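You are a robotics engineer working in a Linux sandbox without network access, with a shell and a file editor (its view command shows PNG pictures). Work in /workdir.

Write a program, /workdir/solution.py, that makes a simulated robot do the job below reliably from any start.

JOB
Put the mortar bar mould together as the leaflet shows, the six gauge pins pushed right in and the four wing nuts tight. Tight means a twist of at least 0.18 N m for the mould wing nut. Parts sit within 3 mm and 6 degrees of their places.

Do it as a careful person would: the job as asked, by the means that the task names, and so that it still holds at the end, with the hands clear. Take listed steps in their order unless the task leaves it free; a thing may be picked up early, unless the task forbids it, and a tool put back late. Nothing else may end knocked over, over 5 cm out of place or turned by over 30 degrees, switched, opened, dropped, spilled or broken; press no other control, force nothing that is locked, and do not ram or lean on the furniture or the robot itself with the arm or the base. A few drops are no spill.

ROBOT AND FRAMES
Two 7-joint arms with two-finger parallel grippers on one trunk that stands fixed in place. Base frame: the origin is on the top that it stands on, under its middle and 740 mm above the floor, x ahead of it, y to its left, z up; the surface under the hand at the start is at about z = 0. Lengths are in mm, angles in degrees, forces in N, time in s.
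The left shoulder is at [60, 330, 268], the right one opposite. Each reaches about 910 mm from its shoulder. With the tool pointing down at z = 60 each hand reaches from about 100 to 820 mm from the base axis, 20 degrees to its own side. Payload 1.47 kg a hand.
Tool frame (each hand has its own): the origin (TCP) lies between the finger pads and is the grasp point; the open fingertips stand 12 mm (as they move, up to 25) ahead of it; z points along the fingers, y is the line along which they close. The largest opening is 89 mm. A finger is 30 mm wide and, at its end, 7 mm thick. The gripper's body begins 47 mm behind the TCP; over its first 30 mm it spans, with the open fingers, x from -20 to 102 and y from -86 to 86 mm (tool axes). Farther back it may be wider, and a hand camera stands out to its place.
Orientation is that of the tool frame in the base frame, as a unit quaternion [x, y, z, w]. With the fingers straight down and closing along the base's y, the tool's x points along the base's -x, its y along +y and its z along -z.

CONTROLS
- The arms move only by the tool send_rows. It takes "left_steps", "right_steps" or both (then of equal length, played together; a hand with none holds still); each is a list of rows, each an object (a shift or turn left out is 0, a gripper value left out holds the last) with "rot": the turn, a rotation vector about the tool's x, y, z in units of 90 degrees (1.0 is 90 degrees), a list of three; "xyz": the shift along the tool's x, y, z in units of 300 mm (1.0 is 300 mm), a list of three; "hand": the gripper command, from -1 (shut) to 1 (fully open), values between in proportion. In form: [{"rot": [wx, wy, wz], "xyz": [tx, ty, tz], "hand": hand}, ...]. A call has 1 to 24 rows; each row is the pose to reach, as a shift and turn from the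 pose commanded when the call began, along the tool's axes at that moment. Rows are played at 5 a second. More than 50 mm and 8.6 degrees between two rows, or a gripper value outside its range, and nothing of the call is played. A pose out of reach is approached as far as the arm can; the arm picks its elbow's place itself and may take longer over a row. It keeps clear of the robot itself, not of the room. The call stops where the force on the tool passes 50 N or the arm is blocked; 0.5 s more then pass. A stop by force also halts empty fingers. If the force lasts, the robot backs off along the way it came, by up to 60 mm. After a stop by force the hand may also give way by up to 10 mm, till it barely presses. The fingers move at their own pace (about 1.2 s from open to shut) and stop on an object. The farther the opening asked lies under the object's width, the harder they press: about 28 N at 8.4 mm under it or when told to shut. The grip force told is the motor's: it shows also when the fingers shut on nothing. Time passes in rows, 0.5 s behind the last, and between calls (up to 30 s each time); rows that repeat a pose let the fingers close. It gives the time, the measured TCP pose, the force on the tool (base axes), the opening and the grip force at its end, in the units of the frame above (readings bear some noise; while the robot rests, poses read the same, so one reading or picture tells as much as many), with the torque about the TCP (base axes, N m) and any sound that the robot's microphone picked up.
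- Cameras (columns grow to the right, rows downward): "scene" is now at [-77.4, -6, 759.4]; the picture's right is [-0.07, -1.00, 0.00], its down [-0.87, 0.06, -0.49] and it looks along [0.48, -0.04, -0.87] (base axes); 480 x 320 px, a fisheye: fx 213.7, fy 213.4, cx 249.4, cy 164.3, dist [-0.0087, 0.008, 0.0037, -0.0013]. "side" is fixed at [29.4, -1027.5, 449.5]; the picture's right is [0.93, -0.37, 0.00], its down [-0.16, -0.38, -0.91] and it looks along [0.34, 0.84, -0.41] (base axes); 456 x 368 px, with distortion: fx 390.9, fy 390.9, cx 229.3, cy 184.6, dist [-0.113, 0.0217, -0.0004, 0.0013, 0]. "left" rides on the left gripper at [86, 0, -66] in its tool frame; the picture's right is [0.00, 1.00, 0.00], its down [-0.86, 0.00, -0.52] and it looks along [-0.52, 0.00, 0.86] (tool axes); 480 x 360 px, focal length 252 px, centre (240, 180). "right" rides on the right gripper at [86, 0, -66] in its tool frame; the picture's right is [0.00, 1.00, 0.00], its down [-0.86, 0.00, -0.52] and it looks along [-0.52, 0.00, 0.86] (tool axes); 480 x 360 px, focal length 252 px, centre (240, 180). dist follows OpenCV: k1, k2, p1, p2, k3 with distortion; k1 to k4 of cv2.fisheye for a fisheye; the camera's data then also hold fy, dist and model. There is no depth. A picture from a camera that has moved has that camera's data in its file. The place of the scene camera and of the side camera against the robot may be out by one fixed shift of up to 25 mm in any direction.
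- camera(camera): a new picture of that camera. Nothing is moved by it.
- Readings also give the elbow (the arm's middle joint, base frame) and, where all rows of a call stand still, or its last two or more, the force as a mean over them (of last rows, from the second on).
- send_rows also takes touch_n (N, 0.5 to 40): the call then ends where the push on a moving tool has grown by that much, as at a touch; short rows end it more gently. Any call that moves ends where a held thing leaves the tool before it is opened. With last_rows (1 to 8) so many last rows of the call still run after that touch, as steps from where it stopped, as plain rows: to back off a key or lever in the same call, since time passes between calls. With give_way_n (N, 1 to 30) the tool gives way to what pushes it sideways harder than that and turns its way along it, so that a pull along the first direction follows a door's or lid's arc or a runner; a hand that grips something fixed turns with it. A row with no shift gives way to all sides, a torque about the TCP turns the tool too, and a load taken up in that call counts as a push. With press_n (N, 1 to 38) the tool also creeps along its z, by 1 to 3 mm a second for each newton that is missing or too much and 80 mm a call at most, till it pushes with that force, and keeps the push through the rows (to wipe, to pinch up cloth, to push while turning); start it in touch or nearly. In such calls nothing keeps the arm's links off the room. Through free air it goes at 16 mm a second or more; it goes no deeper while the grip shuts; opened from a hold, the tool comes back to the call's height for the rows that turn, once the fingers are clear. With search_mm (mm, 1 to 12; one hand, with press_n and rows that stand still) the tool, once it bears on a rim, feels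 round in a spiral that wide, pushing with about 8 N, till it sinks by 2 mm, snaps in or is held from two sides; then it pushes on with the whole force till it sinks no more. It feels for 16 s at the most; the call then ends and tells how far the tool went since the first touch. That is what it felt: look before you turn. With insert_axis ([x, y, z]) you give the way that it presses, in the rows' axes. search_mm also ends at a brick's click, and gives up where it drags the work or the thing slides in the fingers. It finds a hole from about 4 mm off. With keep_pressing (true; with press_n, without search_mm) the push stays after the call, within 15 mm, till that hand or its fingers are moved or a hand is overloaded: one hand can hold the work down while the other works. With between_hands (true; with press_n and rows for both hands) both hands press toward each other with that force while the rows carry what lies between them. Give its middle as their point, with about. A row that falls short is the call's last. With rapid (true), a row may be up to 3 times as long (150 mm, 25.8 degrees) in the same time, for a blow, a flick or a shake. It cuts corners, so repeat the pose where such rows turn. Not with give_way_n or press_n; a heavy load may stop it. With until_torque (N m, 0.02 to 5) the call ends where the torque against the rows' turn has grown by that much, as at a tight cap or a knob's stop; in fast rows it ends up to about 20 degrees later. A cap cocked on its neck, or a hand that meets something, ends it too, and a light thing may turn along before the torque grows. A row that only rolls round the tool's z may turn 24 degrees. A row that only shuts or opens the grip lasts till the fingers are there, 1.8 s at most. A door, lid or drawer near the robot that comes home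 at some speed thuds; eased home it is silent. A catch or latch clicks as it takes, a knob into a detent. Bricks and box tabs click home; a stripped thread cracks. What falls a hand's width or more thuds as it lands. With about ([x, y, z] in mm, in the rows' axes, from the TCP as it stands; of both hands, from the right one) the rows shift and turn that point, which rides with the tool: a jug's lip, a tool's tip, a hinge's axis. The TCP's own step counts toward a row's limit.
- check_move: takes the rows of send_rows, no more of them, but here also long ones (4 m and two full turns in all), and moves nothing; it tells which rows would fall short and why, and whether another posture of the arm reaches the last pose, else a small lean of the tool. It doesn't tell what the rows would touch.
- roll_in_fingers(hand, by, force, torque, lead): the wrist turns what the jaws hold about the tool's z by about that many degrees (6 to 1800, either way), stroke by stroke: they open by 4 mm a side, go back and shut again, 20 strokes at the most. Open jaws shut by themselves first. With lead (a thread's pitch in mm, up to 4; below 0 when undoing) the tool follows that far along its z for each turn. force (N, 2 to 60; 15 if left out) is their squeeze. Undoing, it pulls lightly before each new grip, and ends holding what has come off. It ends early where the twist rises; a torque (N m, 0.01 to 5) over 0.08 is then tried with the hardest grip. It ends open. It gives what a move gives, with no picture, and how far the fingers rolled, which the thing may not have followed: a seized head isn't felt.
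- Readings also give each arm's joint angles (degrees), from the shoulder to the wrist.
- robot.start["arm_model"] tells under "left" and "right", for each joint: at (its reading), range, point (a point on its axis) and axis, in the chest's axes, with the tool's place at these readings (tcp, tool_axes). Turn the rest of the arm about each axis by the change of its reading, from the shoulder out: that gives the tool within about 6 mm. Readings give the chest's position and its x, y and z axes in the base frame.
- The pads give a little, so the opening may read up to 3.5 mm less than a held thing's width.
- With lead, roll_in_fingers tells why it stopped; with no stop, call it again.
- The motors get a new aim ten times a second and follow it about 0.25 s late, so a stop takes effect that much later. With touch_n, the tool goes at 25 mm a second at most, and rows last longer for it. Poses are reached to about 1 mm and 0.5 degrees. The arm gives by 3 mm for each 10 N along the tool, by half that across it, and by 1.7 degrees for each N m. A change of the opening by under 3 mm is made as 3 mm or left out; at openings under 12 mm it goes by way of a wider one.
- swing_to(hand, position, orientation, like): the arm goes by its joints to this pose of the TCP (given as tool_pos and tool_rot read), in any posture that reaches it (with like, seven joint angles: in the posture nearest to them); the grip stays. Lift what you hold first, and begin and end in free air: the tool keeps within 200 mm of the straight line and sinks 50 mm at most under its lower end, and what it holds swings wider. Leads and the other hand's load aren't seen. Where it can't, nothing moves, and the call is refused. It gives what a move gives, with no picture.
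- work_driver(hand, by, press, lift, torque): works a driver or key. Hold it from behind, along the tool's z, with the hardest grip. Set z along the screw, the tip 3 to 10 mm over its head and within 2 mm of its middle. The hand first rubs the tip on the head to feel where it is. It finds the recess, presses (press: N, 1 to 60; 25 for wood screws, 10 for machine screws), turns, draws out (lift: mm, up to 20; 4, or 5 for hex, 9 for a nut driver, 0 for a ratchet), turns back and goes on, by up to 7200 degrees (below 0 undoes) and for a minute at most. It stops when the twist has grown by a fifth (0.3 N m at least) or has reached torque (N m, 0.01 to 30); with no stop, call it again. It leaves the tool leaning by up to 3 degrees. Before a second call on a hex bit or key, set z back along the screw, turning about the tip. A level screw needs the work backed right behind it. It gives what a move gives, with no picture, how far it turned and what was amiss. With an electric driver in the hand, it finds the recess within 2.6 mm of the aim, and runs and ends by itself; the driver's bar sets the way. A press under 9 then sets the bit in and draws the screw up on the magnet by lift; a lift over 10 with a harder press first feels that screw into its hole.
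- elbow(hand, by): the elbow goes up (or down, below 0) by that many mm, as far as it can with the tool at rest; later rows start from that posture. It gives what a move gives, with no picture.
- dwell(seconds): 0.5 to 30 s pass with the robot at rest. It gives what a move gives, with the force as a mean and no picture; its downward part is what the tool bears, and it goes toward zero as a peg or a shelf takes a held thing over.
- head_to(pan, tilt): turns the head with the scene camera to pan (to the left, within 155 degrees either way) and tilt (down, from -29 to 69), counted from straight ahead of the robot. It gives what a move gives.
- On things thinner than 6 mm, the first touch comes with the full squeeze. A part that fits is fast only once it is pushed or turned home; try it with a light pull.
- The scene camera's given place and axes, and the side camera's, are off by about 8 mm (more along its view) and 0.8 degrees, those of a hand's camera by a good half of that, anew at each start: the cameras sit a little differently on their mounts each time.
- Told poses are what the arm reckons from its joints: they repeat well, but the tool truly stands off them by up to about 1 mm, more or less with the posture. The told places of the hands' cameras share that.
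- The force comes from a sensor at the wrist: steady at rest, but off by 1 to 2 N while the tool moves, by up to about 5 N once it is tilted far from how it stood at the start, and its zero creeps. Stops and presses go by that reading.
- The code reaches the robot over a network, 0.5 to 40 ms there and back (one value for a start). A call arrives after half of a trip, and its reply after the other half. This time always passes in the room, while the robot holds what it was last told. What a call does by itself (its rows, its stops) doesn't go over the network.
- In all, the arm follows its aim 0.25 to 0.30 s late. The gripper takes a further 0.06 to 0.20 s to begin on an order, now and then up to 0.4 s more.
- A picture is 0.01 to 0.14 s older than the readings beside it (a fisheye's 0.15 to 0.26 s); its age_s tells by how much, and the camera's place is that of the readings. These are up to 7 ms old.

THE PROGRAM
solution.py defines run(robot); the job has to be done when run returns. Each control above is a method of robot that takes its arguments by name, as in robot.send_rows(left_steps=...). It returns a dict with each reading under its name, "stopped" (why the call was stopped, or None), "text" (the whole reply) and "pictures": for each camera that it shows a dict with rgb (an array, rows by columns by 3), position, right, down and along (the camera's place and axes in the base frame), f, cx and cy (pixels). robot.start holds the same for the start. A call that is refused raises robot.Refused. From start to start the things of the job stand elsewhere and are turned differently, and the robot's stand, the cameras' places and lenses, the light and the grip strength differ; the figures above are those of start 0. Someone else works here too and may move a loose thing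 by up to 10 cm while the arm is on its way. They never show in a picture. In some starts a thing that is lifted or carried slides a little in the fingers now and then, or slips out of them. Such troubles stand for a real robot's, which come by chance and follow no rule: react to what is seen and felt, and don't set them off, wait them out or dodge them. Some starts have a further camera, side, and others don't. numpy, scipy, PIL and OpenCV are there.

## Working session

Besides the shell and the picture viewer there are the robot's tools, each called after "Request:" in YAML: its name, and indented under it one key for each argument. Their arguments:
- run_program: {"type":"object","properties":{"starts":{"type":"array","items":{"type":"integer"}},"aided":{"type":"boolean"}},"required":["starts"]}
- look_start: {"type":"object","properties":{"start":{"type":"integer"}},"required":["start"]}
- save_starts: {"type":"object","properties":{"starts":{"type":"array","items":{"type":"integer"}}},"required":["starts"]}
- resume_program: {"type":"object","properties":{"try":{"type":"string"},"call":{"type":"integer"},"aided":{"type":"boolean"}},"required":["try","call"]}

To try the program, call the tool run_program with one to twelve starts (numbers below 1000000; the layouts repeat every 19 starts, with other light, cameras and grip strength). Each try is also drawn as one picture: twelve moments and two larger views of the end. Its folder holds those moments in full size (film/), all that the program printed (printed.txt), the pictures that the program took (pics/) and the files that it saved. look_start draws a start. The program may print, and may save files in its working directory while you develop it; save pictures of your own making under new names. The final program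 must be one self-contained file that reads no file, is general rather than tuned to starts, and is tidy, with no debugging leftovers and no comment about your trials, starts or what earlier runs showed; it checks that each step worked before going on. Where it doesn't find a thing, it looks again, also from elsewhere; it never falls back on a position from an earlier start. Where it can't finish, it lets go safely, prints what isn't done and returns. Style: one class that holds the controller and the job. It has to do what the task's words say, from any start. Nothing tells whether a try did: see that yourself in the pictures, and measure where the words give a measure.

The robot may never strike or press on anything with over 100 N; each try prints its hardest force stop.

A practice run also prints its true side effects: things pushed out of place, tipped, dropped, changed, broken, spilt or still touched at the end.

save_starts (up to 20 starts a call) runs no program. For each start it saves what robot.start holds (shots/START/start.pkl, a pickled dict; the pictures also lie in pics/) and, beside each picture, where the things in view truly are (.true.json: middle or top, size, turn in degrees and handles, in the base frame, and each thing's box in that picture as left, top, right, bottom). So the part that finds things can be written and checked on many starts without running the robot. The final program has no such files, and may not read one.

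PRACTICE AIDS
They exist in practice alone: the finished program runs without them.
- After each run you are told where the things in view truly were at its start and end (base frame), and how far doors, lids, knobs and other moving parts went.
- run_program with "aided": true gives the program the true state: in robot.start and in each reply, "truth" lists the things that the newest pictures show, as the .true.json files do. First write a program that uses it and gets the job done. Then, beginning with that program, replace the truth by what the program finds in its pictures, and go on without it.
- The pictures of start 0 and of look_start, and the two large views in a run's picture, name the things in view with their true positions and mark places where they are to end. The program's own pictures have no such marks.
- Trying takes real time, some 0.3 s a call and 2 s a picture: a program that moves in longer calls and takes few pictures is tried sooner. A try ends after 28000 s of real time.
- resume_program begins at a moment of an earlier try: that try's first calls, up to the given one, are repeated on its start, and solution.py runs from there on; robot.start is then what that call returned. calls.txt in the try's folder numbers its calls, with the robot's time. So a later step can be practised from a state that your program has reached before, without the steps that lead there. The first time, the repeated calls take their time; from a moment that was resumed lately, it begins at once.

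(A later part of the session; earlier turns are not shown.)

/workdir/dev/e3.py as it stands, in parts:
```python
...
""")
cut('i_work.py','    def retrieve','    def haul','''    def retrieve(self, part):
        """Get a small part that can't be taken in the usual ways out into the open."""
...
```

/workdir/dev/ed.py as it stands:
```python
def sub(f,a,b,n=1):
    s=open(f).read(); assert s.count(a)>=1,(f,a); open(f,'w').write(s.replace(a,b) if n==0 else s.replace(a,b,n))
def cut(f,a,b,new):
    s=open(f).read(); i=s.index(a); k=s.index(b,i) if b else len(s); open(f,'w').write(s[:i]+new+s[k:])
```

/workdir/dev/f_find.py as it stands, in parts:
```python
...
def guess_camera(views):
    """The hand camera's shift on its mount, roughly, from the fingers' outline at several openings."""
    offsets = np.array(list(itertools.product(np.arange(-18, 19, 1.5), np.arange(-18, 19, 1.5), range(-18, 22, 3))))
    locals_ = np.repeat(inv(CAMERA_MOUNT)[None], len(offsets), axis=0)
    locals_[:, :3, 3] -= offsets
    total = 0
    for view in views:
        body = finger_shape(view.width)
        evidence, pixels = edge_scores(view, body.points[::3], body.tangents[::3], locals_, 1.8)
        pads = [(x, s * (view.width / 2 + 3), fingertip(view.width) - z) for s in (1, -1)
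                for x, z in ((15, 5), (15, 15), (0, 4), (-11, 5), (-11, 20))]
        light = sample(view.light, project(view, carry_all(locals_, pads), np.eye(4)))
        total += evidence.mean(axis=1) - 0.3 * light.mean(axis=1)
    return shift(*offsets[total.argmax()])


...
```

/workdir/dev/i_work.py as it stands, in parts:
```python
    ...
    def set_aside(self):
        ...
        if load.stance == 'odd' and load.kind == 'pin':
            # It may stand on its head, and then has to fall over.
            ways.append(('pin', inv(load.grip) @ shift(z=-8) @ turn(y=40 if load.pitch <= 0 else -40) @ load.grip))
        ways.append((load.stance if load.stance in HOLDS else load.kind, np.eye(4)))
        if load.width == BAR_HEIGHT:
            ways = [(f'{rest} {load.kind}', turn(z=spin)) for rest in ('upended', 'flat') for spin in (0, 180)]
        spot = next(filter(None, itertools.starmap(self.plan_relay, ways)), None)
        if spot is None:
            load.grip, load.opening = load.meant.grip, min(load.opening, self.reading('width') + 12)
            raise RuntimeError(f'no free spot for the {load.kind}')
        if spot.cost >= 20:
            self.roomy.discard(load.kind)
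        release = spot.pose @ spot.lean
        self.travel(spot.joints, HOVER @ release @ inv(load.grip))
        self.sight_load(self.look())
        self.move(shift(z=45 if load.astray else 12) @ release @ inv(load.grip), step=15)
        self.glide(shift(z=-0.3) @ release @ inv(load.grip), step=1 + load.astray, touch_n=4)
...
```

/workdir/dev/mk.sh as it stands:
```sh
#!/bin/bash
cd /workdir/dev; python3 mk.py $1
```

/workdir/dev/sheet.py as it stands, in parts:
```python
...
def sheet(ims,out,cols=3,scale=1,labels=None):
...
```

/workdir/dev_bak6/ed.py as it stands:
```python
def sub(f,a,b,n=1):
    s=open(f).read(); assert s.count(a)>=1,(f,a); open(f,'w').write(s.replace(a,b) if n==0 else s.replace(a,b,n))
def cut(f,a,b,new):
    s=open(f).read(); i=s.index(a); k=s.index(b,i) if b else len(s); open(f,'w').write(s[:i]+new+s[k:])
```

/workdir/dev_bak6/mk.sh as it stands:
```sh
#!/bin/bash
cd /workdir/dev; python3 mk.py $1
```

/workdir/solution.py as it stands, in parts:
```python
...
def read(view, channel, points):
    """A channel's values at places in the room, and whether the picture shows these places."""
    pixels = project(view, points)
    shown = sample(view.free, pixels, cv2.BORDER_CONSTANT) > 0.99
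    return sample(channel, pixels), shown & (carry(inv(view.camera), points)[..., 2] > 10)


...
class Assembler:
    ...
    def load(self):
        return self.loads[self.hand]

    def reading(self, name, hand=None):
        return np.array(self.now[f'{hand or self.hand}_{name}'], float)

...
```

View /workdir/pics/s.png

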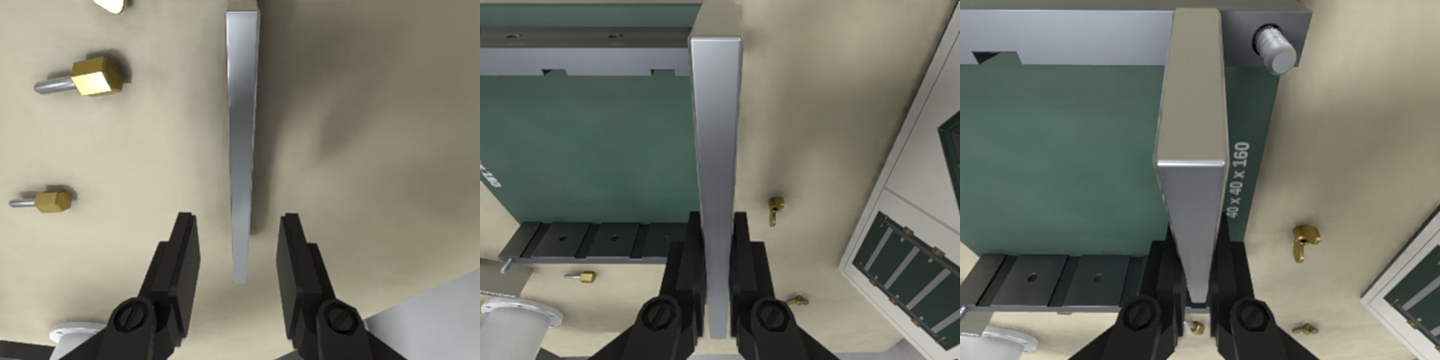

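```bash
cd /workdir/dev; cat > /tmp/e.py <<'E'
from ed import sub,cut
sub('i_work.py',"load.grip, load.opening = load.meant.grip, min(load.opening, self.reading('width') + 12)","load.grip = load.meant.grip")
E
PYTHONPATH=. python3 /tmp/e.py; ./mk.sh final; cat > chk.py <<'E'
import ast,re,collections
s=open('/workdir/solution.py').read(); t=ast.parse(s)
print('long',[i+1 for i,l in enumerate(s.split('\n')) if len(l)>120])
names=[n.name for n in ast.walk(t) if isinstance(n,(ast.FunctionDef,ast.ClassDef))]+[x.id for n in t.body if isinstance(n,ast.Assign) for tt in n.targets for x in ast.walk(tt) if isinstance(x,ast.Name)]
c=collections.Counter(re.findall(r'\w+',s)); print('unused',[n for n in names if c[n]<2]); print('classes',[n.name for n in ast.walk(t) if isinstance(n,ast.ClassDef)])
for f in ast.walk(t):
    if isinstance(f,ast.FunctionDef):
        st={x.id for x in ast.walk(f) if isinstance(x,ast.Name) and isinstance(x.ctx,ast.Store)}|{a.arg for a in f.args.args}; ld={x.id for x in ast.walk(f) if isinstance(x,ast.Name) and isinstance(x.ctx,ast.Load)}
        if st-ld-{'_','self'}: print(f.name,st-ld-{'_','self'})
print([i+1 for i,m in enumerate(zip(*[s.split('\n')[k:] for k in range(3)])) if not any(m)])
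E
python3 chk.py; head -24 ../solution.py; tail -5 ../solution.py; grep -n -E "open\(|pickle|truth|start[0-9]" ../solution.py
```

```text
long []
unused ['__init__']
classes ['Assembler']
guess_camera {'pixels'}
[]
"""Assemble the mortar bar mould: end plates, walls, gauge pins and wing nuts, in the leaflet's order."""
import copy
import itertools
from types import SimpleNamespace as Bag

import cv2
import numpy as np
from scipy import ndimage
from scipy.spatial.transform import Rotation

# ---------------------------------------------------------------- frames (4 x 4, mm and degrees)

UP = np.array([0.0, 0.0, 1.0])


def unit(v):
    v = np.asarray(v, float)
    return v / np.maximum(np.linalg.norm(v, axis=-1, keepdims=True), 1e-9)


def wrap(angle, period=360.0):
    return (angle + period / 2) % period - period / 2


        print('Not done: ' + ', '.join(undone) if undone else 'The mould is assembled and its nuts are tight.')


def run(robot):
    Assembler(robot).work()
```

```bash
cd /workdir/dev; sed -i 's/        evidence, pixels = edge_scores(view, body.points\[::3\]/        evidence, _ = edge_scores(view, body.points[::3]/' f_find.py; ./mk.sh final; python3 chk.py; rm -rf /workdir/dev_bak6; cp -r /workdir/dev /workdir/dev_bak6; cp ../solution.py /workdir/dev_bak6/final_a.py
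```

```text
long []
unused ['__init__']
classes ['Assembler']
[]
```

Request:
run_program:
  starts: [83,84,85,86,87,88,89,90,91,92]

```text
start 83: the program ran to its end; ended at 1616 s after 906 calls; force stops 0; side effects: none; picture: runs/053_start83/film.png
truly, at the start (base frame, mm): mould base middle [356.0, -48.0, 33.0], turned -164.0 degrees; end plate middle [318.0, 156.0, 20.0], turned -116.0 degrees; gauge pin middle [286.0, 403.0, 7.0], turned 26.0 degrees; gauge pin middle [461.0, 152.0, 7.0], turned -99.0 degrees; gauge pin middle [503.0, 295.0, 7.0], turned -84.0 degrees; mould wall middle [207.0, 426.0, 20.0], turned 88.0 degrees; mould wall middle [303.0, 278.0, 20.0], turned -161.0 degrees; end plate middle [237.0, -258.0, 20.0], turned 55.0 degrees; gauge pin middle [385.0, -262.0, 7.0], turned 138.0 degrees; gauge pin middle [466.0, -250.0, 7.0], turned 103.0 degrees; gauge pin middle [602.0, -309.0, 7.0], turned -97.0 degrees; mould wall middle [265.0, -417.0, 20.0], turned 160.0 degrees; mould wall middle [462.0, -415.0, 20.0], turned 136.0 degrees; mould wing nut middle [476.0, 231.0, 6.0], turned 3.0 degrees; mould wing nut middle [523.0, 162.0, 6.0], turned 30.0 degrees; mould wing nut middle [526.0, -117.0, 11.0], turned -93.0 degrees
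truly, at the end (base frame, mm): mould base middle [356.0, -48.0, 33.0], turned -164.0 degrees; end plate middle [438.0, -24.0, 32.0], turned -164.0 degrees; gauge pin middle [271.0, -71.0, 32.0], turned 16.0 degrees; gauge pin middle [284.0, -120.0, 32.0], turned 16.0 degrees; gauge pin middle [454.0, -71.0, 32.0], turned -164.0 degrees; mould wall middle [349.0, -23.0, 32.0], turned -164.0 degrees; mould wall middle [335.0, 25.0, 32.0], turned -164.0 degrees; end plate middle [273.0, -71.0, 32.0], turned 16.0 degrees; gauge pin middle [440.0, -24.0, 32.0], turned -165.0 degrees; gauge pin middle [427.0, 25.0, 32.0], turned -163.0 degrees; gauge pin middle [257.0, -23.0, 32.0], turned 16.0 degrees; mould wall middle [362.0, -71.0, 32.0], turned -164.0 degrees; mould wall middle [376.0, -120.0, 32.0], turned -164.0 degrees; mould wing nut middle [414.0, 63.0, 63.0], turned -111.0 degrees; mould wing nut middle [248.0, 16.0, 63.0], turned -90.0 degrees; mould wing nut middle [463.0, -112.0, 63.0], turned -129.0 degrees
Trying again: the wall did not go in
Trying again: the pin is not clear to see
Trying again: the pin is not where it was
The mould is assembled and its nuts are tight.

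start 84: the program ran to its end; ended at 1937 s after 1066 calls; force stops 0; side effects: none; picture: runs/053_start84/film.png
truly, at the start (base frame, mm): mould base middle [324.0, -47.0, 33.0], turned -87.0 degrees; end plate middle [139.0, 147.0, 20.0], turned 173.0 degrees; gauge pin middle [417.0, 328.0, 7.0], turned 43.0 degrees; gauge pin middle [449.0, 216.0, 7.0], turned -109.0 degrees; gauge pin middle [421.0, 161.0, 7.0], turned 20.0 degrees; mould wall middle [275.0, 149.0, 20.0], turned 157.0 degrees; mould wall middle [292.0, 300.0, 20.0], turned 112.0 degrees; end plate middle [538.0, -411.0, 20.0], turned -6.0 degrees; gauge pin middle [286.0, -358.0, 7.0], turned 70.0 degrees; gauge pin middle [283.0, -286.0, 7.0], turned 57.0 degrees; gauge pin middle [363.0, -308.0, 7.0], turned 165.0 degrees; mould wall middle [100.0, -186.0, 20.0], turned -83.0 degrees; mould wall middle [222.0, -279.0, 20.0], turned 87.0 degrees; mould wing nut middle [478.0, 121.0, 6.0], turned 116.0 degrees; mould wing nut middle [508.0, 212.0, 6.0], turned 88.0 degrees; mould wing nut middle [389.0, -207.0, 6.0], turned -83.0 degrees
truly, at the end (base frame, mm): mould base middle [324.0, -47.0, 33.0], turned -87.0 degrees; end plate middle [320.0, 38.0, 32.0], turned -87.0 degrees; gauge pin middle [377.0, -133.0, 32.0], turned 92.0 degrees; gauge pin middle [370.0, 43.0, 32.0], turned -88.0 degrees; gauge pin middle [278.0, -138.0, 32.0], turned 93.0 degrees; mould wall middle [399.0, -44.0, 32.0], turned 92.0 degrees; mould wall middle [349.0, -46.0, 32.0], turned 92.0 degrees; end plate middle [327.0, -133.0, 32.0], turned 93.0 degrees; gauge pin middle [320.0, 41.0, 32.0], turned -88.0 degrees; gauge pin middle [328.0, -136.0, 32.0], turned 93.0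 degrees; gauge pin middle [270.0, 38.0, 32.0], turned -86.0 degrees; mould wall middle [299.0, -49.0, 32.0], turned 92.0 degrees; mould wall middle [249.0, -51.0, 32.0], turned -88.0 degrees; mould wing nut middle [411.0, 43.0, 63.0], turned -1.0 degrees; mould wing nut middle [229.0, 34.0, 63.0], turned -46.0 degrees; mould wing nut middle [237.0, -138.0, 63.0], turned -45.0 degrees
Trying again: the wall slipped out of the fingers
Trying again: the wall slipped out of the fingers
Trying again: the pin is not clear to see
Trying again: the pin slipped out of the fingers
Trying again: the pin is not where it was
The mould is assembled and its nuts are tight.

start 85: the program ran to its end; ended at 1817 s after 1026 calls; force stops 0; side effects: none; picture: runs/053_start85/film.png
truly, at the start (base frame, mm): mould base middle [465.0, -18.0, 33.0], turned -179.0 degrees; end plate middle [643.0, 115.0, 20.0], turned -175.0 degrees; gauge pin middle [653.0, -109.0, 7.0], turned 167.0 degrees; gauge pin middle [704.0, -23.0, 7.0], turned -33.0 degrees; gauge pin middle [752.0, -169.0, 7.0], turned 14.0 degrees; mould wall middle [794.0, 207.0, 20.0], turned 108.0 degrees; mould wall middle [861.0, 18.0, 20.0], turned 169.0 degrees; end plate middle [290.0, 17.0, 20.0], turned 170.0 degrees; gauge pin middle [166.0, -153.0, 7.0], turned -1.0 degrees; gauge pin middle [178.0, -46.0, 7.0], turned 8.0 degrees; mould wall middle [225.0, 224.0, 20.0], turned 100.0 degrees; mould wall middle [100.0, -16.0, 20.0], turned 75.0 degrees; mould wing nut middle [480.0, -175.0, 6.0], turned 29.0 degrees; mould wing nut middle [684.0, -196.0, 11.0], turned -157.0 degrees; mould wing nut middle [334.0, -188.0, 6.0], turned 100.0 degrees; mould wing nut middle [240.0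, -185.0, 6.0], turned -43.0 degrees
truly, at the end (base frame, mm): mould base middle [465.0, -18.0, 33.0], turned -179.0 degrees; end plate middle [550.0, -18.0, 32.0], turned -179.0 degrees; gauge pin middle [552.0, 33.0, 32.0], turned -179.0 degrees; gauge pin middle [553.0, -68.0, 32.0], turned -179.0 degrees; gauge pin middle [376.0, 31.0, 32.0], turned 1.0 degrees; mould wall middle [464.0, 7.0, 32.0], turned -179.0 degrees; mould wall middle [465.0, -44.0, 32.0], turned -180.0 degrees; end plate middle [379.0, -19.0, 32.0], turned 1.0 degrees; gauge pin middle [377.0, -69.0, 32.0], turned 1.0 degrees; gauge pin middle [376.0, -19.0, 32.0], turned 1.0 degrees; mould wall middle [463.0, 57.0, 32.0], turned -179.0 degrees; mould wall middle [466.0, -94.0, 32.0], turned 0.0 degrees; mould wing nut middle [549.0, 74.0, 63.0], turned -2.0 degrees; mould wing nut middle [552.0, -108.0, 63.0], turned 174.0 degrees; mould wing nut middle [377.0, 71.0, 63.0], turned 171.0 degrees; mould wing nut middle [380.0, -111.0, 63.0], turned 129.0 degrees
Trying again: the plate slipped out of the fingers
Trying again: the wall slipped out of the fingers
Trying again: the wall slipped out of the fingers
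The mould is assembled and its nuts are tight.

start 86: the program ran to its end; ended at 2007 s after 1097 calls; force stops 0; side effects: none; picture: runs/053_start86/film.png
truly, at the start (base frame, mm): mould base middle [286.0, 255.0, 33.0], turned 7.0 degrees; end plate middle [202.0, 490.0, 20.0], turned -22.0 degrees; gauge pin middle [444.0, 374.0, 7.0], turned -139.0 degrees; gauge pin middle [362.0, 478.0, 7.0], turned 144.0 degrees; gauge pin middle [597.0, 435.0, 7.0], turned -157.0 degrees; mould wall middle [474.0, 621.0, 20.0], turned 49.0 degrees; mould wall middle [333.0, 622.0, 20.0], turned -92.0 degrees; end plate middle [377.0, 84.0, 20.0], turned -97.0 degrees; gauge pin middle [311.0, -35.0, 7.0], turned 90.0 degrees; gauge pin middle [387.0, -67.0, 7.0], turned 87.0 degrees; gauge pin middle [390.0, 8.0, 7.0], turned -28.0 degrees; mould wall middle [187.0, -137.0, 20.0], turned 82.0 degrees; mould wall middle [464.0, -213.0, 20.0], turned -58.0 degrees; mould wing nut middle [443.0, 247.0, 6.0], turned 144.0 degrees; mould wing nut middle [480.0, 323.0, 11.0], turned -36.0 degrees; mould wing nut middle [507.0, 123.0, 11.0], turned -97.0 degrees
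truly, at the end (base frame, mm): mould base middle [312.0, 238.0, 33.0], turned -1.0 degrees; end plate middle [397.0, 236.0, 32.0], turned 179.0 degrees; gauge pin middle [401.0, 286.0, 32.0], turned 179.0 degrees; gauge pin middle [399.0, 185.0, 32.0], turned 178.0 degrees; gauge pin middle [225.0, 289.0, 32.0], turned -1.0 degrees; mould wall middle [311.0, 213.0, 32.0], turned -1.0 degrees; mould wall middle [313.0, 263.0, 32.0], turned 179.0 degrees; end plate middle [226.0, 240.0, 32.0], turned -1.0 degrees; gauge pin middle [400.0, 235.0, 32.0], turned 179.0 degrees; gauge pin middle [223.0, 239.0, 32.0], turned 0.0 degrees; gauge pin middle [222.0, 189.0, 32.0], turned 0.0 degrees; mould wall middle [310.0, 163.0, 32.0], turned 179.0 degrees; mould wall middle [313.0, 313.0, 32.0], turned 179.0 degrees; mould wing nut middle [228.0, 331.0, 63.0], turned -155.0 degrees; mould wing nut middle [400.0, 326.0, 63.0], turned -43.0 degrees; mould wing nut middle [396.0, 144.0, 63.0], turned -114.0 degrees
Trying again: the plate slipped out of the fingers
Trying again: the wall slipped out of the fingers
Trying again: the pin was not caught
Trying again: the pin slipped out of the fingers
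Trying again: the pin is not where it was
Trying again: the pin slipped out of the fingers
Trying again: the nut is not where it was
The mould is assembled and its nuts are tight.

start 87: the program ran to its end; ended at 1541 s after 869 calls; force stops 0; side effects: none; picture: runs/053_start87/film.png
truly, at the start (base frame, mm): mould base middle [373.0, -220.0, 33.0], turned -55.0 degrees; end plate middle [289.0, -13.0, 20.0], turned -45.0 degrees; gauge pin middle [109.0, -25.0, 7.0], turned 169.0 degrees; gauge pin middle [157.0, 48.0, 7.0], turned -55.0 degrees; gauge pin middle [280.0, 86.0, 7.0], turned -120.0 degrees; mould wall middle [207.0, 61.0, 20.0], turned 141.0 degrees; mould wall middle [305.0, -61.0, 20.0], turned 51.0 degrees; end plate middle [534.0, -289.0, 20.0], turned 143.0 degrees; gauge pin middle [543.0, -437.0, 7.0], turned 78.0 degrees; gauge pin middle [607.0, -364.0, 7.0], turned -94.0 degrees; gauge pin middle [696.0, -270.0, 7.0], turned 161.0 degrees; mould wall middle [444.0, -537.0, 20.0], turned -152.0 degrees; mould wall middle [631.0, -437.0, 20.0], turned -148.0 degrees; mould wing nut middle [458.0, -11.0, 6.0], turned -99.0 degrees; mould wing nut middle [355.0, 213.0, 6.0], turned -136.0 degrees; mould wing nut middle [545.0, -112.0, 11.0], turned -70.0 degrees
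truly, at the end (base frame, mm): mould base middle [373.0, -220.0, 33.0], turned -55.0 degrees; end plate middle [421.0, -291.0, 32.0], turned 125.0 degrees; gauge pin middle [283.0, -175.0, 32.0], turned -56.0 degrees; gauge pin middle [324.0, -147.0, 32.0], turned -55.0 degrees; gauge pin middle [423.0, -293.0, 32.0], turned 125.0 degrees; mould wall middle [394.0, -206.0, 32.0], turned 124.0 degrees; mould wall middle [311.0, -263.0, 32.0], turned -56.0 degrees; end plate middle [325.0, -149.0, 32.0], turned -55.0 degrees; gauge pin middle [381.0, -321.0, 32.0], turned 124.0 degrees; gauge pin middle [365.0, -119.0, 32.0], turned -54.0 degrees; gauge pin middle [464.0, -264.0, 32.0], turned 125.0 degrees; mould wall middle [435.0, -177.0, 32.0], turned -56.0 degrees; mould wall middle [353.0, -234.0, 32.0], turned -56.0 degrees; mould wing nut middle [399.0, -98.0, 63.0], turned -53.0 degrees; mould wing nut middle [347.0, -343.0, 63.0], turned -126.0 degrees; mould wing nut middle [497.0, -239.0, 63.0], turned -132.0 degrees
The mould is assembled and its nuts are tight.

start 88: the program ran to its end; ended at 1803 s after 993 calls; force stops 0; side effects: none; picture: runs/053_start88/film.png
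truly, at the start (base frame, mm): mould base middle [322.0, 200.0, 33.0], turned 117.0 degrees; end plate middle [343.0, 422.0, 20.0], turned -138.0 degrees; gauge pin middle [535.0, 326.0, 7.0], turned 48.0 degrees; gauge pin middle [601.0, 430.0, 7.0], turned 127.0 degrees; gauge pin middle [643.0, 341.0, 7.0], turned 126.0 degrees; mould wall middle [494.0, 454.0, 20.0], turned -98.0 degrees; mould wall middle [510.0, 248.0, 20.0], turned 127.0 degrees; end plate middle [180.0, 51.0, 20.0], turned 44.0 degrees; gauge pin middle [159.0, -94.0, 7.0], turned 50.0 degrees; mould wall middle [-61.0, 171.0, 20.0], turned 162.0 degrees; mould wall middle [82.0, -130.0, 20.0], turned 131.0 degrees; mould wing nut middle [526.0, 154.0, 11.0], turned -128.0 degrees; mould wing nut middle [728.0, 197.0, 6.0], turned -157.0 degrees; mould wing nut middle [388.0, 34.0, 6.0], turned -127.0 degrees; mould wing nut middle [333.0, -27.0, 6.0], turned -71.0 degrees; mould leaflet middle [522.0, -70.0, 133.0], turned -137.0 degrees
truly, at the end (base frame, mm): mould base middle [312.0, 173.0, 33.0], turned 130.0 degrees; end plate middle [367.0, 107.0, 32.0], turned 130.0 degrees; gauge pin middle [256.0, 241.0, 32.0], turned -50.0 degrees; gauge pin middle [369.0, 104.0, 32.0], turned 130.0 degrees; gauge pin middle [407.0, 137.0, 32.0], turned 131.0 degrees; mould wall middle [332.0, 189.0, 32.0], turned 129.0 degrees; mould wall middle [370.0, 221.0, 32.0], turned 129.0 degrees; end plate middle [258.0, 239.0, 32.0], turned -50.0 degrees; gauge pin middle [330.0, 73.0, 32.0], turned 130.0 degrees; mould wall middle [293.0, 157.0, 32.0], turned 130.0 degrees; mould wall middle [255.0, 125.0, 32.0], turned 129.0 degrees; mould wing nut middle [437.0, 165.0, 63.0], turned -152.0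 degrees; mould wing nut middle [187.0, 181.0, 63.0], turned 91.0 degrees; mould wing nut middle [297.0, 49.0, 63.0], turned 11.0 degrees; mould wing nut middle [327.0, 297.0, 63.0], turned 90.0 degrees
Trying again: the pin slipped out of the fingers
The mould is assembled and its nuts are tight.

start 89: the program ran to its end; ended at 1628 s after 905 calls; force stops 0; side effects: none; picture: runs/053_start89/film.png
truly, at the start (base frame, mm): mould base middle [341.0, 1.0, 33.0], turned -95.0 degrees; end plate middle [236.0, 302.0, 20.0], turned 10.0 degrees; gauge pin middle [298.0, 283.0, 7.0], turned 128.0 degrees; gauge pin middle [409.0, 224.0, 7.0], turned -112.0 degrees; gauge pin middle [457.0, 263.0, 7.0], turned 111.0 degrees; mould wall middle [347.0, 400.0, 20.0], turned 51.0 degrees; mould wall middle [114.0, 175.0, 20.0], turned 76.0 degrees; end plate middle [385.0, -164.0, 20.0], turned 102.0 degrees; gauge pin middle [228.0, -199.0, 7.0], turned 170.0 degrees; gauge pin middle [382.0, -276.0, 7.0], turned 119.0 degrees; gauge pin middle [483.0, -299.0, 7.0], turned 124.0 degrees; mould wall middle [469.0, -390.0, 20.0], turned -157.0 degrees; mould wall middle [93.0, -146.0, 20.0], turned 151.0 degrees; mould wing nut middle [508.0, 182.0, 6.0], turned -41.0 degrees; mould wing nut middle [541.0, 311.0, 6.0], turned -150.0 degrees; mould wing nut middle [488.0, -73.0, 11.0], turned -104.0 degrees
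truly, at the end (base frame, mm): mould base middle [341.0, 1.0, 33.0], turned -95.0 degrees; end plate middle [349.0, 87.0, 32.0], turned -95.0 degrees; gauge pin middle [382.0, -91.0, 32.0], turned 85.0 degrees; gauge pin middle [399.0, 85.0, 32.0], turned -95.0 degrees; gauge pin middle [333.0, -86.0, 32.0], turned 85.0 degrees; mould wall middle [366.0, -1.0, 32.0], turned -95.0 degrees; mould wall middle [316.0, 4.0, 32.0], turned -96.0 degrees; end plate middle [333.0, -84.0, 32.0], turned 85.0 degrees; gauge pin middle [349.0, 90.0, 32.0], turned -94.0 degrees; gauge pin middle [283.0, -82.0, 32.0], turned 86.0 degrees; gauge pin middle [299.0, 94.0, 32.0], turned -96.0 degrees; mould wall middle [416.0, -5.0, 32.0], turned -96.0 degrees; mould wall middle [266.0, 8.0, 32.0], turned 84.0 degrees; mould wing nut middle [439.0, 79.0, 63.0], turned -107.0 degrees; mould wing nut middle [258.0, 95.0, 63.0], turned -89.0 degrees; mould wing nut middle [424.0, -93.0, 63.0], turned -122.0 degrees
Trying again: the plate slipped out of the fingers
The mould is assembled and its nuts are tight.

start 90: the program ran to its end; ended at 1707 s after 939 calls; force stops 0; side effects: none; picture: runs/053_start90/film.png
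truly, at the start (base frame, mm): mould base middle [337.0, -19.0, 33.0], turned -180.0 degrees; end plate middle [215.0, 230.0, 20.0], turned -112.0 degrees; gauge pin middle [293.0, 146.0, 7.0], turned -61.0 degrees; gauge pin middle [473.0, 194.0, 7.0], turned -53.0 degrees; gauge pin middle [592.0, 210.0, 7.0], turned 38.0 degrees; mould wall middle [541.0, 319.0, 20.0], turned -5.0 degrees; mould wall middle [176.0, 131.0, 20.0], turned -168.0 degrees; end plate middle [316.0, -232.0, 20.0], turned 90.0 degrees; gauge pin middle [293.0, -456.0, 7.0], turned 102.0 degrees; gauge pin middle [425.0, -404.0, 7.0], turned -36.0 degrees; gauge pin middle [443.0, -449.0, 7.0], turned 9.0 degrees; mould wall middle [333.0, -297.0, 20.0], turned -23.0 degrees; mould wall middle [188.0, -381.0, 20.0], turned 118.0 degrees; mould wing nut middle [511.0, -93.0, 6.0], turned -1.0 degrees; mould wing nut middle [475.0, 96.0, 6.0], turned -55.0 degrees; mould wing nut middle [513.0, -32.0, 6.0], turned -152.0 degrees
truly, at the end (base frame, mm): mould base middle [337.0, -19.0, 33.0], turned -180.0 degrees; end plate middle [422.0, -19.0, 32.0], turned -180.0 degrees; gauge pin middle [425.0, -19.0, 32.0], turned -179.0 degrees; gauge pin middle [425.0, -69.0, 32.0], turned -179.0 degrees; gauge pin middle [249.0, -69.0, 32.0], turned 0.0 degrees; mould wall middle [337.0, 6.0, 32.0], turned 0.0 degrees; mould wall middle [337.0, 56.0, 32.0], turned -180.0 degrees; end plate middle [251.0, -19.0, 32.0], turned 0.0 degrees; gauge pin middle [249.0, -20.0, 32.0], turned 1.0 degrees; gauge pin middle [249.0, 31.0, 32.0], turned -1.0 degrees; gauge pin middle [425.0, 31.0, 32.0], turned -178.0 degrees; mould wall middle [337.0, -94.0, 32.0], turned 0.0 degrees; mould wall middle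 [337.0, -44.0, 32.0], turned 0.0 degrees; mould wing nut middle [251.0, -110.0, 63.0], turned -159.0 degrees; mould wing nut middle [423.0, 72.0, 63.0], turned -67.0 degrees; mould wing nut middle [423.0, -110.0, 63.0], turned -139.0 degrees
The mould is assembled and its nuts are tight.

start 91: the program ran to its end; ended at 1560 s after 893 calls; force stops 0; side effects: none; picture: runs/053_start91/film.png
truly, at the start (base frame, mm): mould base middle [396.0, -195.0, 33.0], turned -46.0 degrees; end plate middle [184.0, -105.0, 20.0], turned -112.0 degrees; gauge pin middle [258.0, 209.0, 7.0], turned -29.0 degrees; gauge pin middle [310.0, -36.0, 7.0], turned -64.0 degrees; gauge pin middle [263.0, 16.0, 7.0], turned -45.0 degrees; mould wall middle [44.0, -170.0, 20.0], turned 170.0 degrees; mould wall middle [58.0, 59.0, 20.0], turned -47.0 degrees; end plate middle [573.0, -278.0, 20.0], turned 139.0 degrees; gauge pin middle [509.0, -418.0, 7.0], turned 49.0 degrees; gauge pin middle [620.0, -379.0, 7.0], turned 98.0 degrees; gauge pin middle [702.0, -318.0, 7.0], turned 39.0 degrees; mould wall middle [336.0, -479.0, 20.0], turned -51.0 degrees; mould wall middle [620.0, -470.0, 20.0], turned -143.0 degrees; mould wing nut middle [316.0, 52.0, 6.0], turned 154.0 degrees; mould wing nut middle [287.0, 145.0, 6.0], turned 49.0 degrees; mould wing nut middle [543.0, -101.0, 11.0], turned -64.0 degrees
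truly, at the end (base frame, mm): mould base middle [397.0, -195.0, 33.0], turned -46.0 degrees; end plate middle [337.0, -134.0, 32.0], turned -46.0 degrees; gauge pin middle [335.0, -132.0, 32.0], turned -46.0 degrees; gauge pin middle [422.0, -293.0, 32.0], turned 134.0 degrees; gauge pin middle [371.0, -97.0, 32.0], turned -45.0 degrees; mould wall middle [343.0, -248.0, 32.0], turned 134.0 degrees; mould wall middle [415.0, -178.0, 32.0], turned 134.0 degrees; end plate middle [457.0, -256.0, 32.0], turned 134.0 degrees; gauge pin middle [459.0, -258.0, 32.0], turned 135.0 degrees; gauge pin middle [494.0, -223.0, 32.0], turned 135.0 degrees; gauge pin middle [300.0, -167.0, 32.0], turned -47.0 degrees; mould wall middle [379.0, -213.0, 32.0], turned -46.0 degrees; mould wall middle [450.0, -143.0, 32.0], turned -46.0 degrees; mould wing nut middle [401.0, -70.0, 63.0], turned 11.0 degrees; mould wing nut middle [392.0, -320.0, 63.0], turned -35.0 degrees; mould wing nut middle [522.0, -193.0, 63.0], turned -104.0 degrees
Trying again: the pin is not clear to see
Trying again: the pin is not where it was
The mould is assembled and its nuts are tight.

start 92: the program ran to its end; ended at 1561 s after 887 calls; force stops 0; side effects: none; picture: runs/053_start92/film.png
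truly, at the start (base frame, mm): mould base middle [379.0, -128.0, 33.0], turned 127.0 degrees; end plate middle [134.0, 104.0, 20.0], turned -136.0 degrees; gauge pin middle [290.0, 168.0, 7.0], turned -12.0 degrees; gauge pin middle [269.0, -8.0, 7.0], turned -74.0 degrees; gauge pin middle [261.0, 116.0, 7.0], turned -47.0 degrees; mould wall middle [169.0, -198.0, 20.0], turned 146.0 degrees; mould wall middle [77.0, 71.0, 20.0], turned 134.0 degrees; end plate middle [467.0, -314.0, 20.0], turned -13.0 degrees; gauge pin middle [576.0, -345.0, 7.0], turned -75.0 degrees; gauge pin middle [572.0, -408.0, 7.0], turned 135.0 degrees; gauge pin middle [676.0, -257.0, 7.0], turned 29.0 degrees; mould wall middle [469.0, -515.0, 20.0], turned -50.0 degrees; mould wall middle [680.0, -423.0, 20.0], turned -122.0 degrees; mould wing nut middle [320.0, 53.0, 11.0], turned -14.0 degrees; mould wing nut middle [403.0, 62.0, 11.0], turned -30.0 degrees; mould wing nut middle [578.0, -91.0, 6.0], turned -73.0 degrees
truly, at the end (base frame, mm): mould base middle [379.0, -128.0, 33.0], turned 127.0 degrees; end plate middle [431.0, -196.0, 32.0], turned 127.0 degrees; gauge pin middle [326.0, -58.0, 32.0], turned -53.0 degrees; gauge pin middle [286.0, -88.0, 32.0], turned -53.0 degrees; gauge pin middle [366.0, -27.0, 32.0], turned -52.0 degrees; mould wall middle [320.0, -173.0, 32.0], turned 127.0 degrees; mould wall middle [359.0, -143.0, 32.0], turned 127.0 degrees; end plate middle [328.0, -60.0, 32.0], turned -53.0 degrees; gauge pin middle [393.0, -229.0, 32.0], turned 128.0 degrees; gauge pin middle [472.0, -168.0, 32.0], turned 127.0 degrees; gauge pin middle [432.0, -198.0, 32.0], turned 128.0 degrees; mould wall middle [399.0, -113.0, 32.0], turned -53.0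 degrees; mould wall middle [439.0, -83.0, 32.0], turned -53.0 degrees; mould wing nut middle [400.0, -4.0, 63.0], turned -57.0 degrees; mould wing nut middle [504.0, -141.0, 63.0], turned -94.0 degrees; mould wing nut middle [255.0, -115.0, 63.0], turned -80.0 degrees
The mould is assembled and its nuts are tight.
```

```bash
cd /workdir/runs/053_start85; ls; ls film | tr '\n' ' '; ls pics | tail -4; python3 -c "
from PIL import Image; print(Image.open('film.png').size)"; tail -3 calls.txt | cut -c1-300; grep -c . calls.txt; cd /workdir/dev; cat sheet.py
```

```text
calls.txt
film
film.png
pics
printed.txt
solution.py
00_0s.png 01_46s.png 02_102s.png 03_162s.png 04_255s.png 05_401s.png 06_659s.png 07_815s.png 08_1003s.png 09_1240s.png 10_1525s.png 11_1817s.png 884_left.json
884_left.png
951_left.json
951_left.png
(1280, 1000)
1023 1813.3 s camera
1024 1815.5 s swing_to
1025 1817.3 s swing_to
1025
import sys,pickle,numpy as np,cv2
from PIL import Image
def sheet(ims,out,cols=3,scale=1,labels=None):
    ims=[cv2.resize(np.ascontiguousarray(i),None,fx=scale,fy=scale,interpolation=cv2.INTER_CUBIC) for i in ims]
    H=max(i.shape[0] for i in ims);W=max(i.shape[1] for i in ims)
    rows=(len(ims)+cols-1)//cols
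    S=np.zeros((rows*H,cols*W,3),np.uint8)
    for k,i in enumerate(ims):
        if i.ndim==2: i=np.dstack([i]*3)
        i=i.copy()
        if labels: cv2.putText(i,str(labels[k]),(3,14),0,0.5,(255,0,0),1)
        S[k//cols*H:k//cols*H+i.shape[0],k%cols*W:k%cols*W+i.shape[1]]=i
    Image.fromarray(S).save(out)
if __name__=='__main__':
    L=pickle.load(open(sys.argv[1]+'/log.pkl','rb'))
    idx=eval(sys.argv[2]) if len(sys.argv)>2 and sys.argv[2]!='all' else range(len(L))
    sheet([L[i][2]['rgb'] for i in idx],'/workdir/pics/s.png',int(sys.argv[3]) if len(sys.argv)>3 else 3,float(sys.argv[4]) if len(sys.argv)>4 else 1,[f'{i} {L[i][0]}' for i in idx])
```

```bash
cd /workdir; ls runs | grep 053; ls runs/053_start83; ls runs/053_start83/film; cmp solution.py runs/053_start83/solution.py && echo same; cat dev/sheet.py
```

```text
053_start83
053_start84
053_start85
053_start86
053_start87
053_start88
053_start89
053_start90
053_start91
053_start92
calls.txt
film
film.png
pics
printed.txt
solution.py
00_0s.png
01_41s.png
02_90s.png
03_143s.png
04_241s.png
05_386s.png
06_545s.png
07_708s.png
08_878s.png
09_1085s.png
10_1335s.png
11_1616s.png
same
import sys,pickle,numpy as np,cv2
from PIL import Image
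def sheet(ims,out,cols=3,scale=1,labels=None):
    ims=[cv2.resize(np.ascontiguousarray(i),None,fx=scale,fy=scale,interpolation=cv2.INTER_CUBIC) for i in ims]
    H=max(i.shape[0] for i in ims);W=max(i.shape[1] for i in ims)
    rows=(len(ims)+cols-1)//cols
    S=np.zeros((rows*H,cols*W,3),np.uint8)
    for k,i in enumerate(ims):
        if i.ndim==2: i=np.dstack([i]*3)
        i=i.copy()
        if labels: cv2.putText(i,str(labels[k]),(3,14),0,0.5,(255,0,0),1)
        S[k//cols*H:k//cols*H+i.shape[0],k%cols*W:k%cols*W+i.shape[1]]=i
    Image.fromarray(S).save(out)
if __name__=='__main__':
    L=pickle.load(open(sys.argv[1]+'/log.pkl','rb'))
    idx=eval(sys.argv[2]) if len(sys.argv)>2 and sys.argv[2]!='all' else range(len(L))
    sheet([L[i][2]['rgb'] for i in idx],'/workdir/pics/s.png',int(sys.argv[3]) if len(sys.argv)>3 else 3,float(sys.argv[4]) if len(sys.argv)>4 else 1,[f'{i} {L[i][0]}' for i in idx])
```

View /workdir/runs/053_start88/film.png

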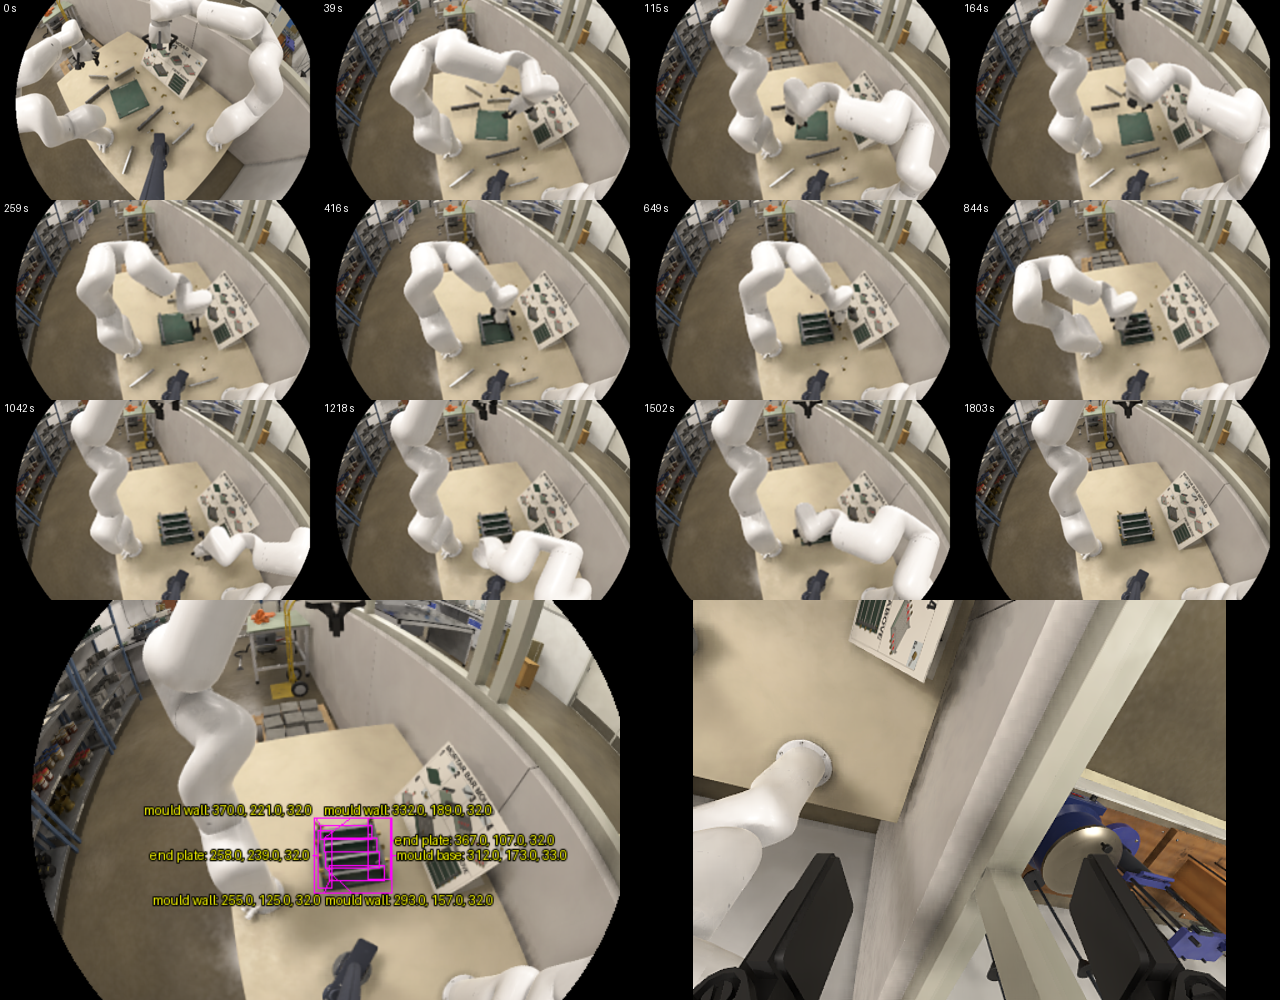

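```bash
cd /workdir; for s in 83 84 85 86 87 88 89 90 91 92; do echo "== $s"; ls runs/053_start$s/pics | grep png | sort -n | tail -8 | tr '\n' ' '; echo; ls runs/053_start$s/pics | grep -c png; tail -12 runs/053_start$s/calls.txt | tr '\n' ';'; echo; done; python3 -c "
from PIL import Image
import glob
print(Image.open(glob.glob('runs/053_start88/film/11_*')[0]).size)"
```

```text
== 83
688_right.png 697_right.png 762_right.png 828_right.png 896_right.png 963_right.png 966_right.png 969_right.png 
149
895 1600.3 s send_rows;896 1602.4 s send_rows;897 1603.7 s swing_to;898 1604.4 s send_rows;899 1604.4 s camera;900 1607.9 s swing_to;901 1608.7 s send_rows;902 1608.7 s camera;903 1611.5 s swing_to;904 1612.3 s send_rows;905 1612.3 s camera;906 1615.5 s swing_to;
== 84
849_left.png 858_left.png 927_left.png 992_left.png 1058_left.png 1125_left.png 1128_left.png 1131_left.png 
186
1055 1924.7 s send_rows;1056 1926.2 s swing_to;1057 1926.9 s send_rows;1058 1927.0 s camera;1059 1928.7 s swing_to;1060 1929.5 s send_rows;1061 1929.5 s camera;1062 1931.6 s swing_to;1063 1932.3 s send_rows;1064 1932.4 s camera;1065 1934.6 s swing_to;1066 1936.7 s swing_to;
== 85
808_left.png 818_left.png 884_left.png 951_left.png 1016_left.png 1084_left.png 1087_left.png 1090_left.png 
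173
1014 1805.8 s send_rows;1015 1806.9 s swing_to;1016 1807.7 s send_rows;1017 1807.7 s camera;1018 1809.5 s swing_to;1019 1810.2 s send_rows;1020 1810.3 s camera;1021 1812.5 s swing_to;1022 1813.3 s send_rows;1023 1813.3 s camera;1024 1815.5 s swing_to;1025 1817.3 s swing_to;
== 86
873_right.png 883_right.png 950_left.png 1019_right.png 1084_right.png 1151_right.png 1154_right.png 1157_right.png 
176
1086 1995.6 s send_rows;1087 1996.5 s swing_to;1088 1997.3 s send_rows;1089 1997.3 s camera;1090 2000.6 s swing_to;1091 2001.4 s send_rows;1092 2001.4 s camera;1093 2003.0 s swing_to;1094 2003.8 s send_rows;1095 2003.8 s camera;1096 2005.6 s swing_to;1097 2007.2 s swing_to;
== 87
643_right.png 654_left.png 722_right.png 790_right.png 857_right.png 925_right.png 928_right.png 931_right.png 
143
858 1527.6 s send_rows;859 1529.6 s swing_to;860 1530.4 s send_rows;861 1530.4 s camera;862 1532.9 s swing_to;863 1533.6 s send_rows;864 1533.7 s camera;865 1535.8 s swing_to;866 1536.5 s send_rows;867 1536.6 s camera;868 1538.8 s swing_to;869 1540.7 s swing_to;
== 88
770_left.png 779_left.png 847_right.png 914_right.png 980_right.png 1048_right.png 1051_right.png 1054_right.png 
158
982 1788.0 s send_rows;983 1789.8 s swing_to;984 1790.6 s send_rows;985 1790.6 s camera;986 1794.5 s swing_to;987 1795.3 s send_rows;988 1795.3 s camera;989 1797.4 s swing_to;990 1798.2 s send_rows;991 1798.2 s camera;992 1801.0 s swing_to;993 1802.7 s swing_to;
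== 89
753_right.png 820_right.png 886_right.png 954_right.png 957_right.png 960_right.png 963_right.png 966_right.png 
152
894 1613.0 s camera;895 1616.0 s swing_to;896 1617.6 s send_rows;897 1617.6 s camera;898 1619.2 s swing_to;899 1620.0 s send_rows;900 1620.0 s camera;901 1622.4 s swing_to;902 1624.0 s send_rows;903 1624.0 s camera;904 1626.1 s swing_to;905 1628.4 s swing_to;
== 90
788_left.png 853_left.png 921_left.png 989_left.png 992_left.png 995_left.png 998_left.png 1001_left.png 
154
926 1695.2 s camera;927 1696.7 s swing_to;928 1697.5 s send_rows;929 1697.5 s camera;930 1699.2 s swing_to;931 1700.0 s send_rows;932 1700.0 s camera;933 1702.2 s swing_to;934 1703.0 s send_rows;935 1703.0 s camera;936 1705.2 s swing_to;937 1707.4 s swing_to;
== 91
667_left.png 676_left.png 745_left.png 813_right.png 880_right.png 947_right.png 950_right.png 953_right.png 
149
882 1548.3 s send_rows;883 1549.7 s swing_to;884 1550.4 s send_rows;885 1550.4 s camera;886 1551.8 s swing_to;887 1552.6 s send_rows;888 1552.6 s camera;889 1554.9 s swing_to;890 1555.7 s send_rows;891 1555.7 s camera;892 1557.8 s swing_to;893 1559.6 s swing_to;
== 92
662_left.png 672_left.png 739_left.png 806_left.png 873_left.png 941_left.png 944_left.png 947_left.png 
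151
876 1548.8 s send_rows;877 1550.3 s swing_to;878 1551.0 s send_rows;879 1551.0 s camera;880 1553.5 s swing_to;881 1554.2 s send_rows;882 1554.2 s camera;883 1556.8 s swing_to;884 1557.5 s send_rows;885 1557.5 s camera;886 1559.5 s swing_to;887 1561.1 s swing_to;
(640, 400)
```

```bash
cd /workdir; for s in 83 84 85 86 87 88 89 90 91 92; do echo "== $s"; cat runs/053_start$s/printed.txt; done
```

```text
== 83
Trying again: the wall did not go in
Trying again: the pin is not clear to see
Trying again: the pin is not where it was
The mould is assembled and its nuts are tight.
== 84
Trying again: the wall slipped out of the fingers
Trying again: the wall slipped out of the fingers
Trying again: the pin is not clear to see
Trying again: the pin slipped out of the fingers
Trying again: the pin is not where it was
The mould is assembled and its nuts are tight.
== 85
Trying again: the plate slipped out of the fingers
Trying again: the wall slipped out of the fingers
Trying again: the wall slipped out of the fingers
The mould is assembled and its nuts are tight.
== 86
Trying again: the plate slipped out of the fingers
Trying again: the wall slipped out of the fingers
Trying again: the pin was not caught
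Trying again: the pin slipped out of the fingers
Trying again: the pin is not where it was
Trying again: the pin slipped out of the fingers
Trying again: the nut is not where it was
The mould is assembled and its nuts are tight.
== 87
The mould is assembled and its nuts are tight.
== 88
Trying again: the pin slipped out of the fingers
The mould is assembled and its nuts are tight.
== 89
Trying again: the plate slipped out of the fingers
The mould is assembled and its nuts are tight.
== 90
The mould is assembled and its nuts are tight.
== 91
Trying again: the pin is not clear to see
Trying again: the pin is not where it was
The mould is assembled and its nuts are tight.
== 92
The mould is assembled and its nuts are tight.
```

```bash
cd /workdir/dev; cat > /tmp/m.py <<'E'
import glob,numpy as np,os
from PIL import Image
from sheet import sheet
def last(s,n):
    f=sorted(glob.glob(f'/workdir/runs/053_start{s}/pics/*.png'),key=lambda p:int(os.path.basename(p).split('_')[0]))
    return f[-n:]
for name,ss in (('a',(83,84,85)),('b',(86,87,88)),('c',(89,90)),('d',(91,92))):
    ims=[];lab=[]
    for s in ss:
        for p in last(s,3):
            ims.append(np.array(Image.open(p).convert('RGB')));lab.append(f'{s} {os.path.basename(p)}')
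    sheet(ims,f'/workdir/pics/end_{name}.png',3,1.25,lab)
E
PYTHONPATH=. python3 /tmp/m.py
```

```text
Traceback (most recent call last):
  File "/tmp/m.py", line 3, in <module>
    from sheet import sheet
  File "/workdir/dev/sheet.py", line 1, in <module>
    import sys,pickle,numpy as np,cv2
ModuleNotFoundError: No module named 'cv2'
```

View /workdir/pics/end_a.png

```text
The path /workdir/pics/end_a.png does not exist. Please provide a valid path.
```

View /workdir/pics/end_b.png

```text
The path /workdir/pics/end_b.png does not exist. Please provide a valid path.
```

```bash
cd /workdir/dev; echo "PP=$PYTHONPATH"; PYTHONPATH=.:$PYTHONPATH python3 /tmp/m.py; ls /workdir/pics/end_*
```

```text
/workdir/pics/end_a.png
/workdir/pics/end_b.png
/workdir/pics/end_c.png
/workdir/pics/end_d.png
```

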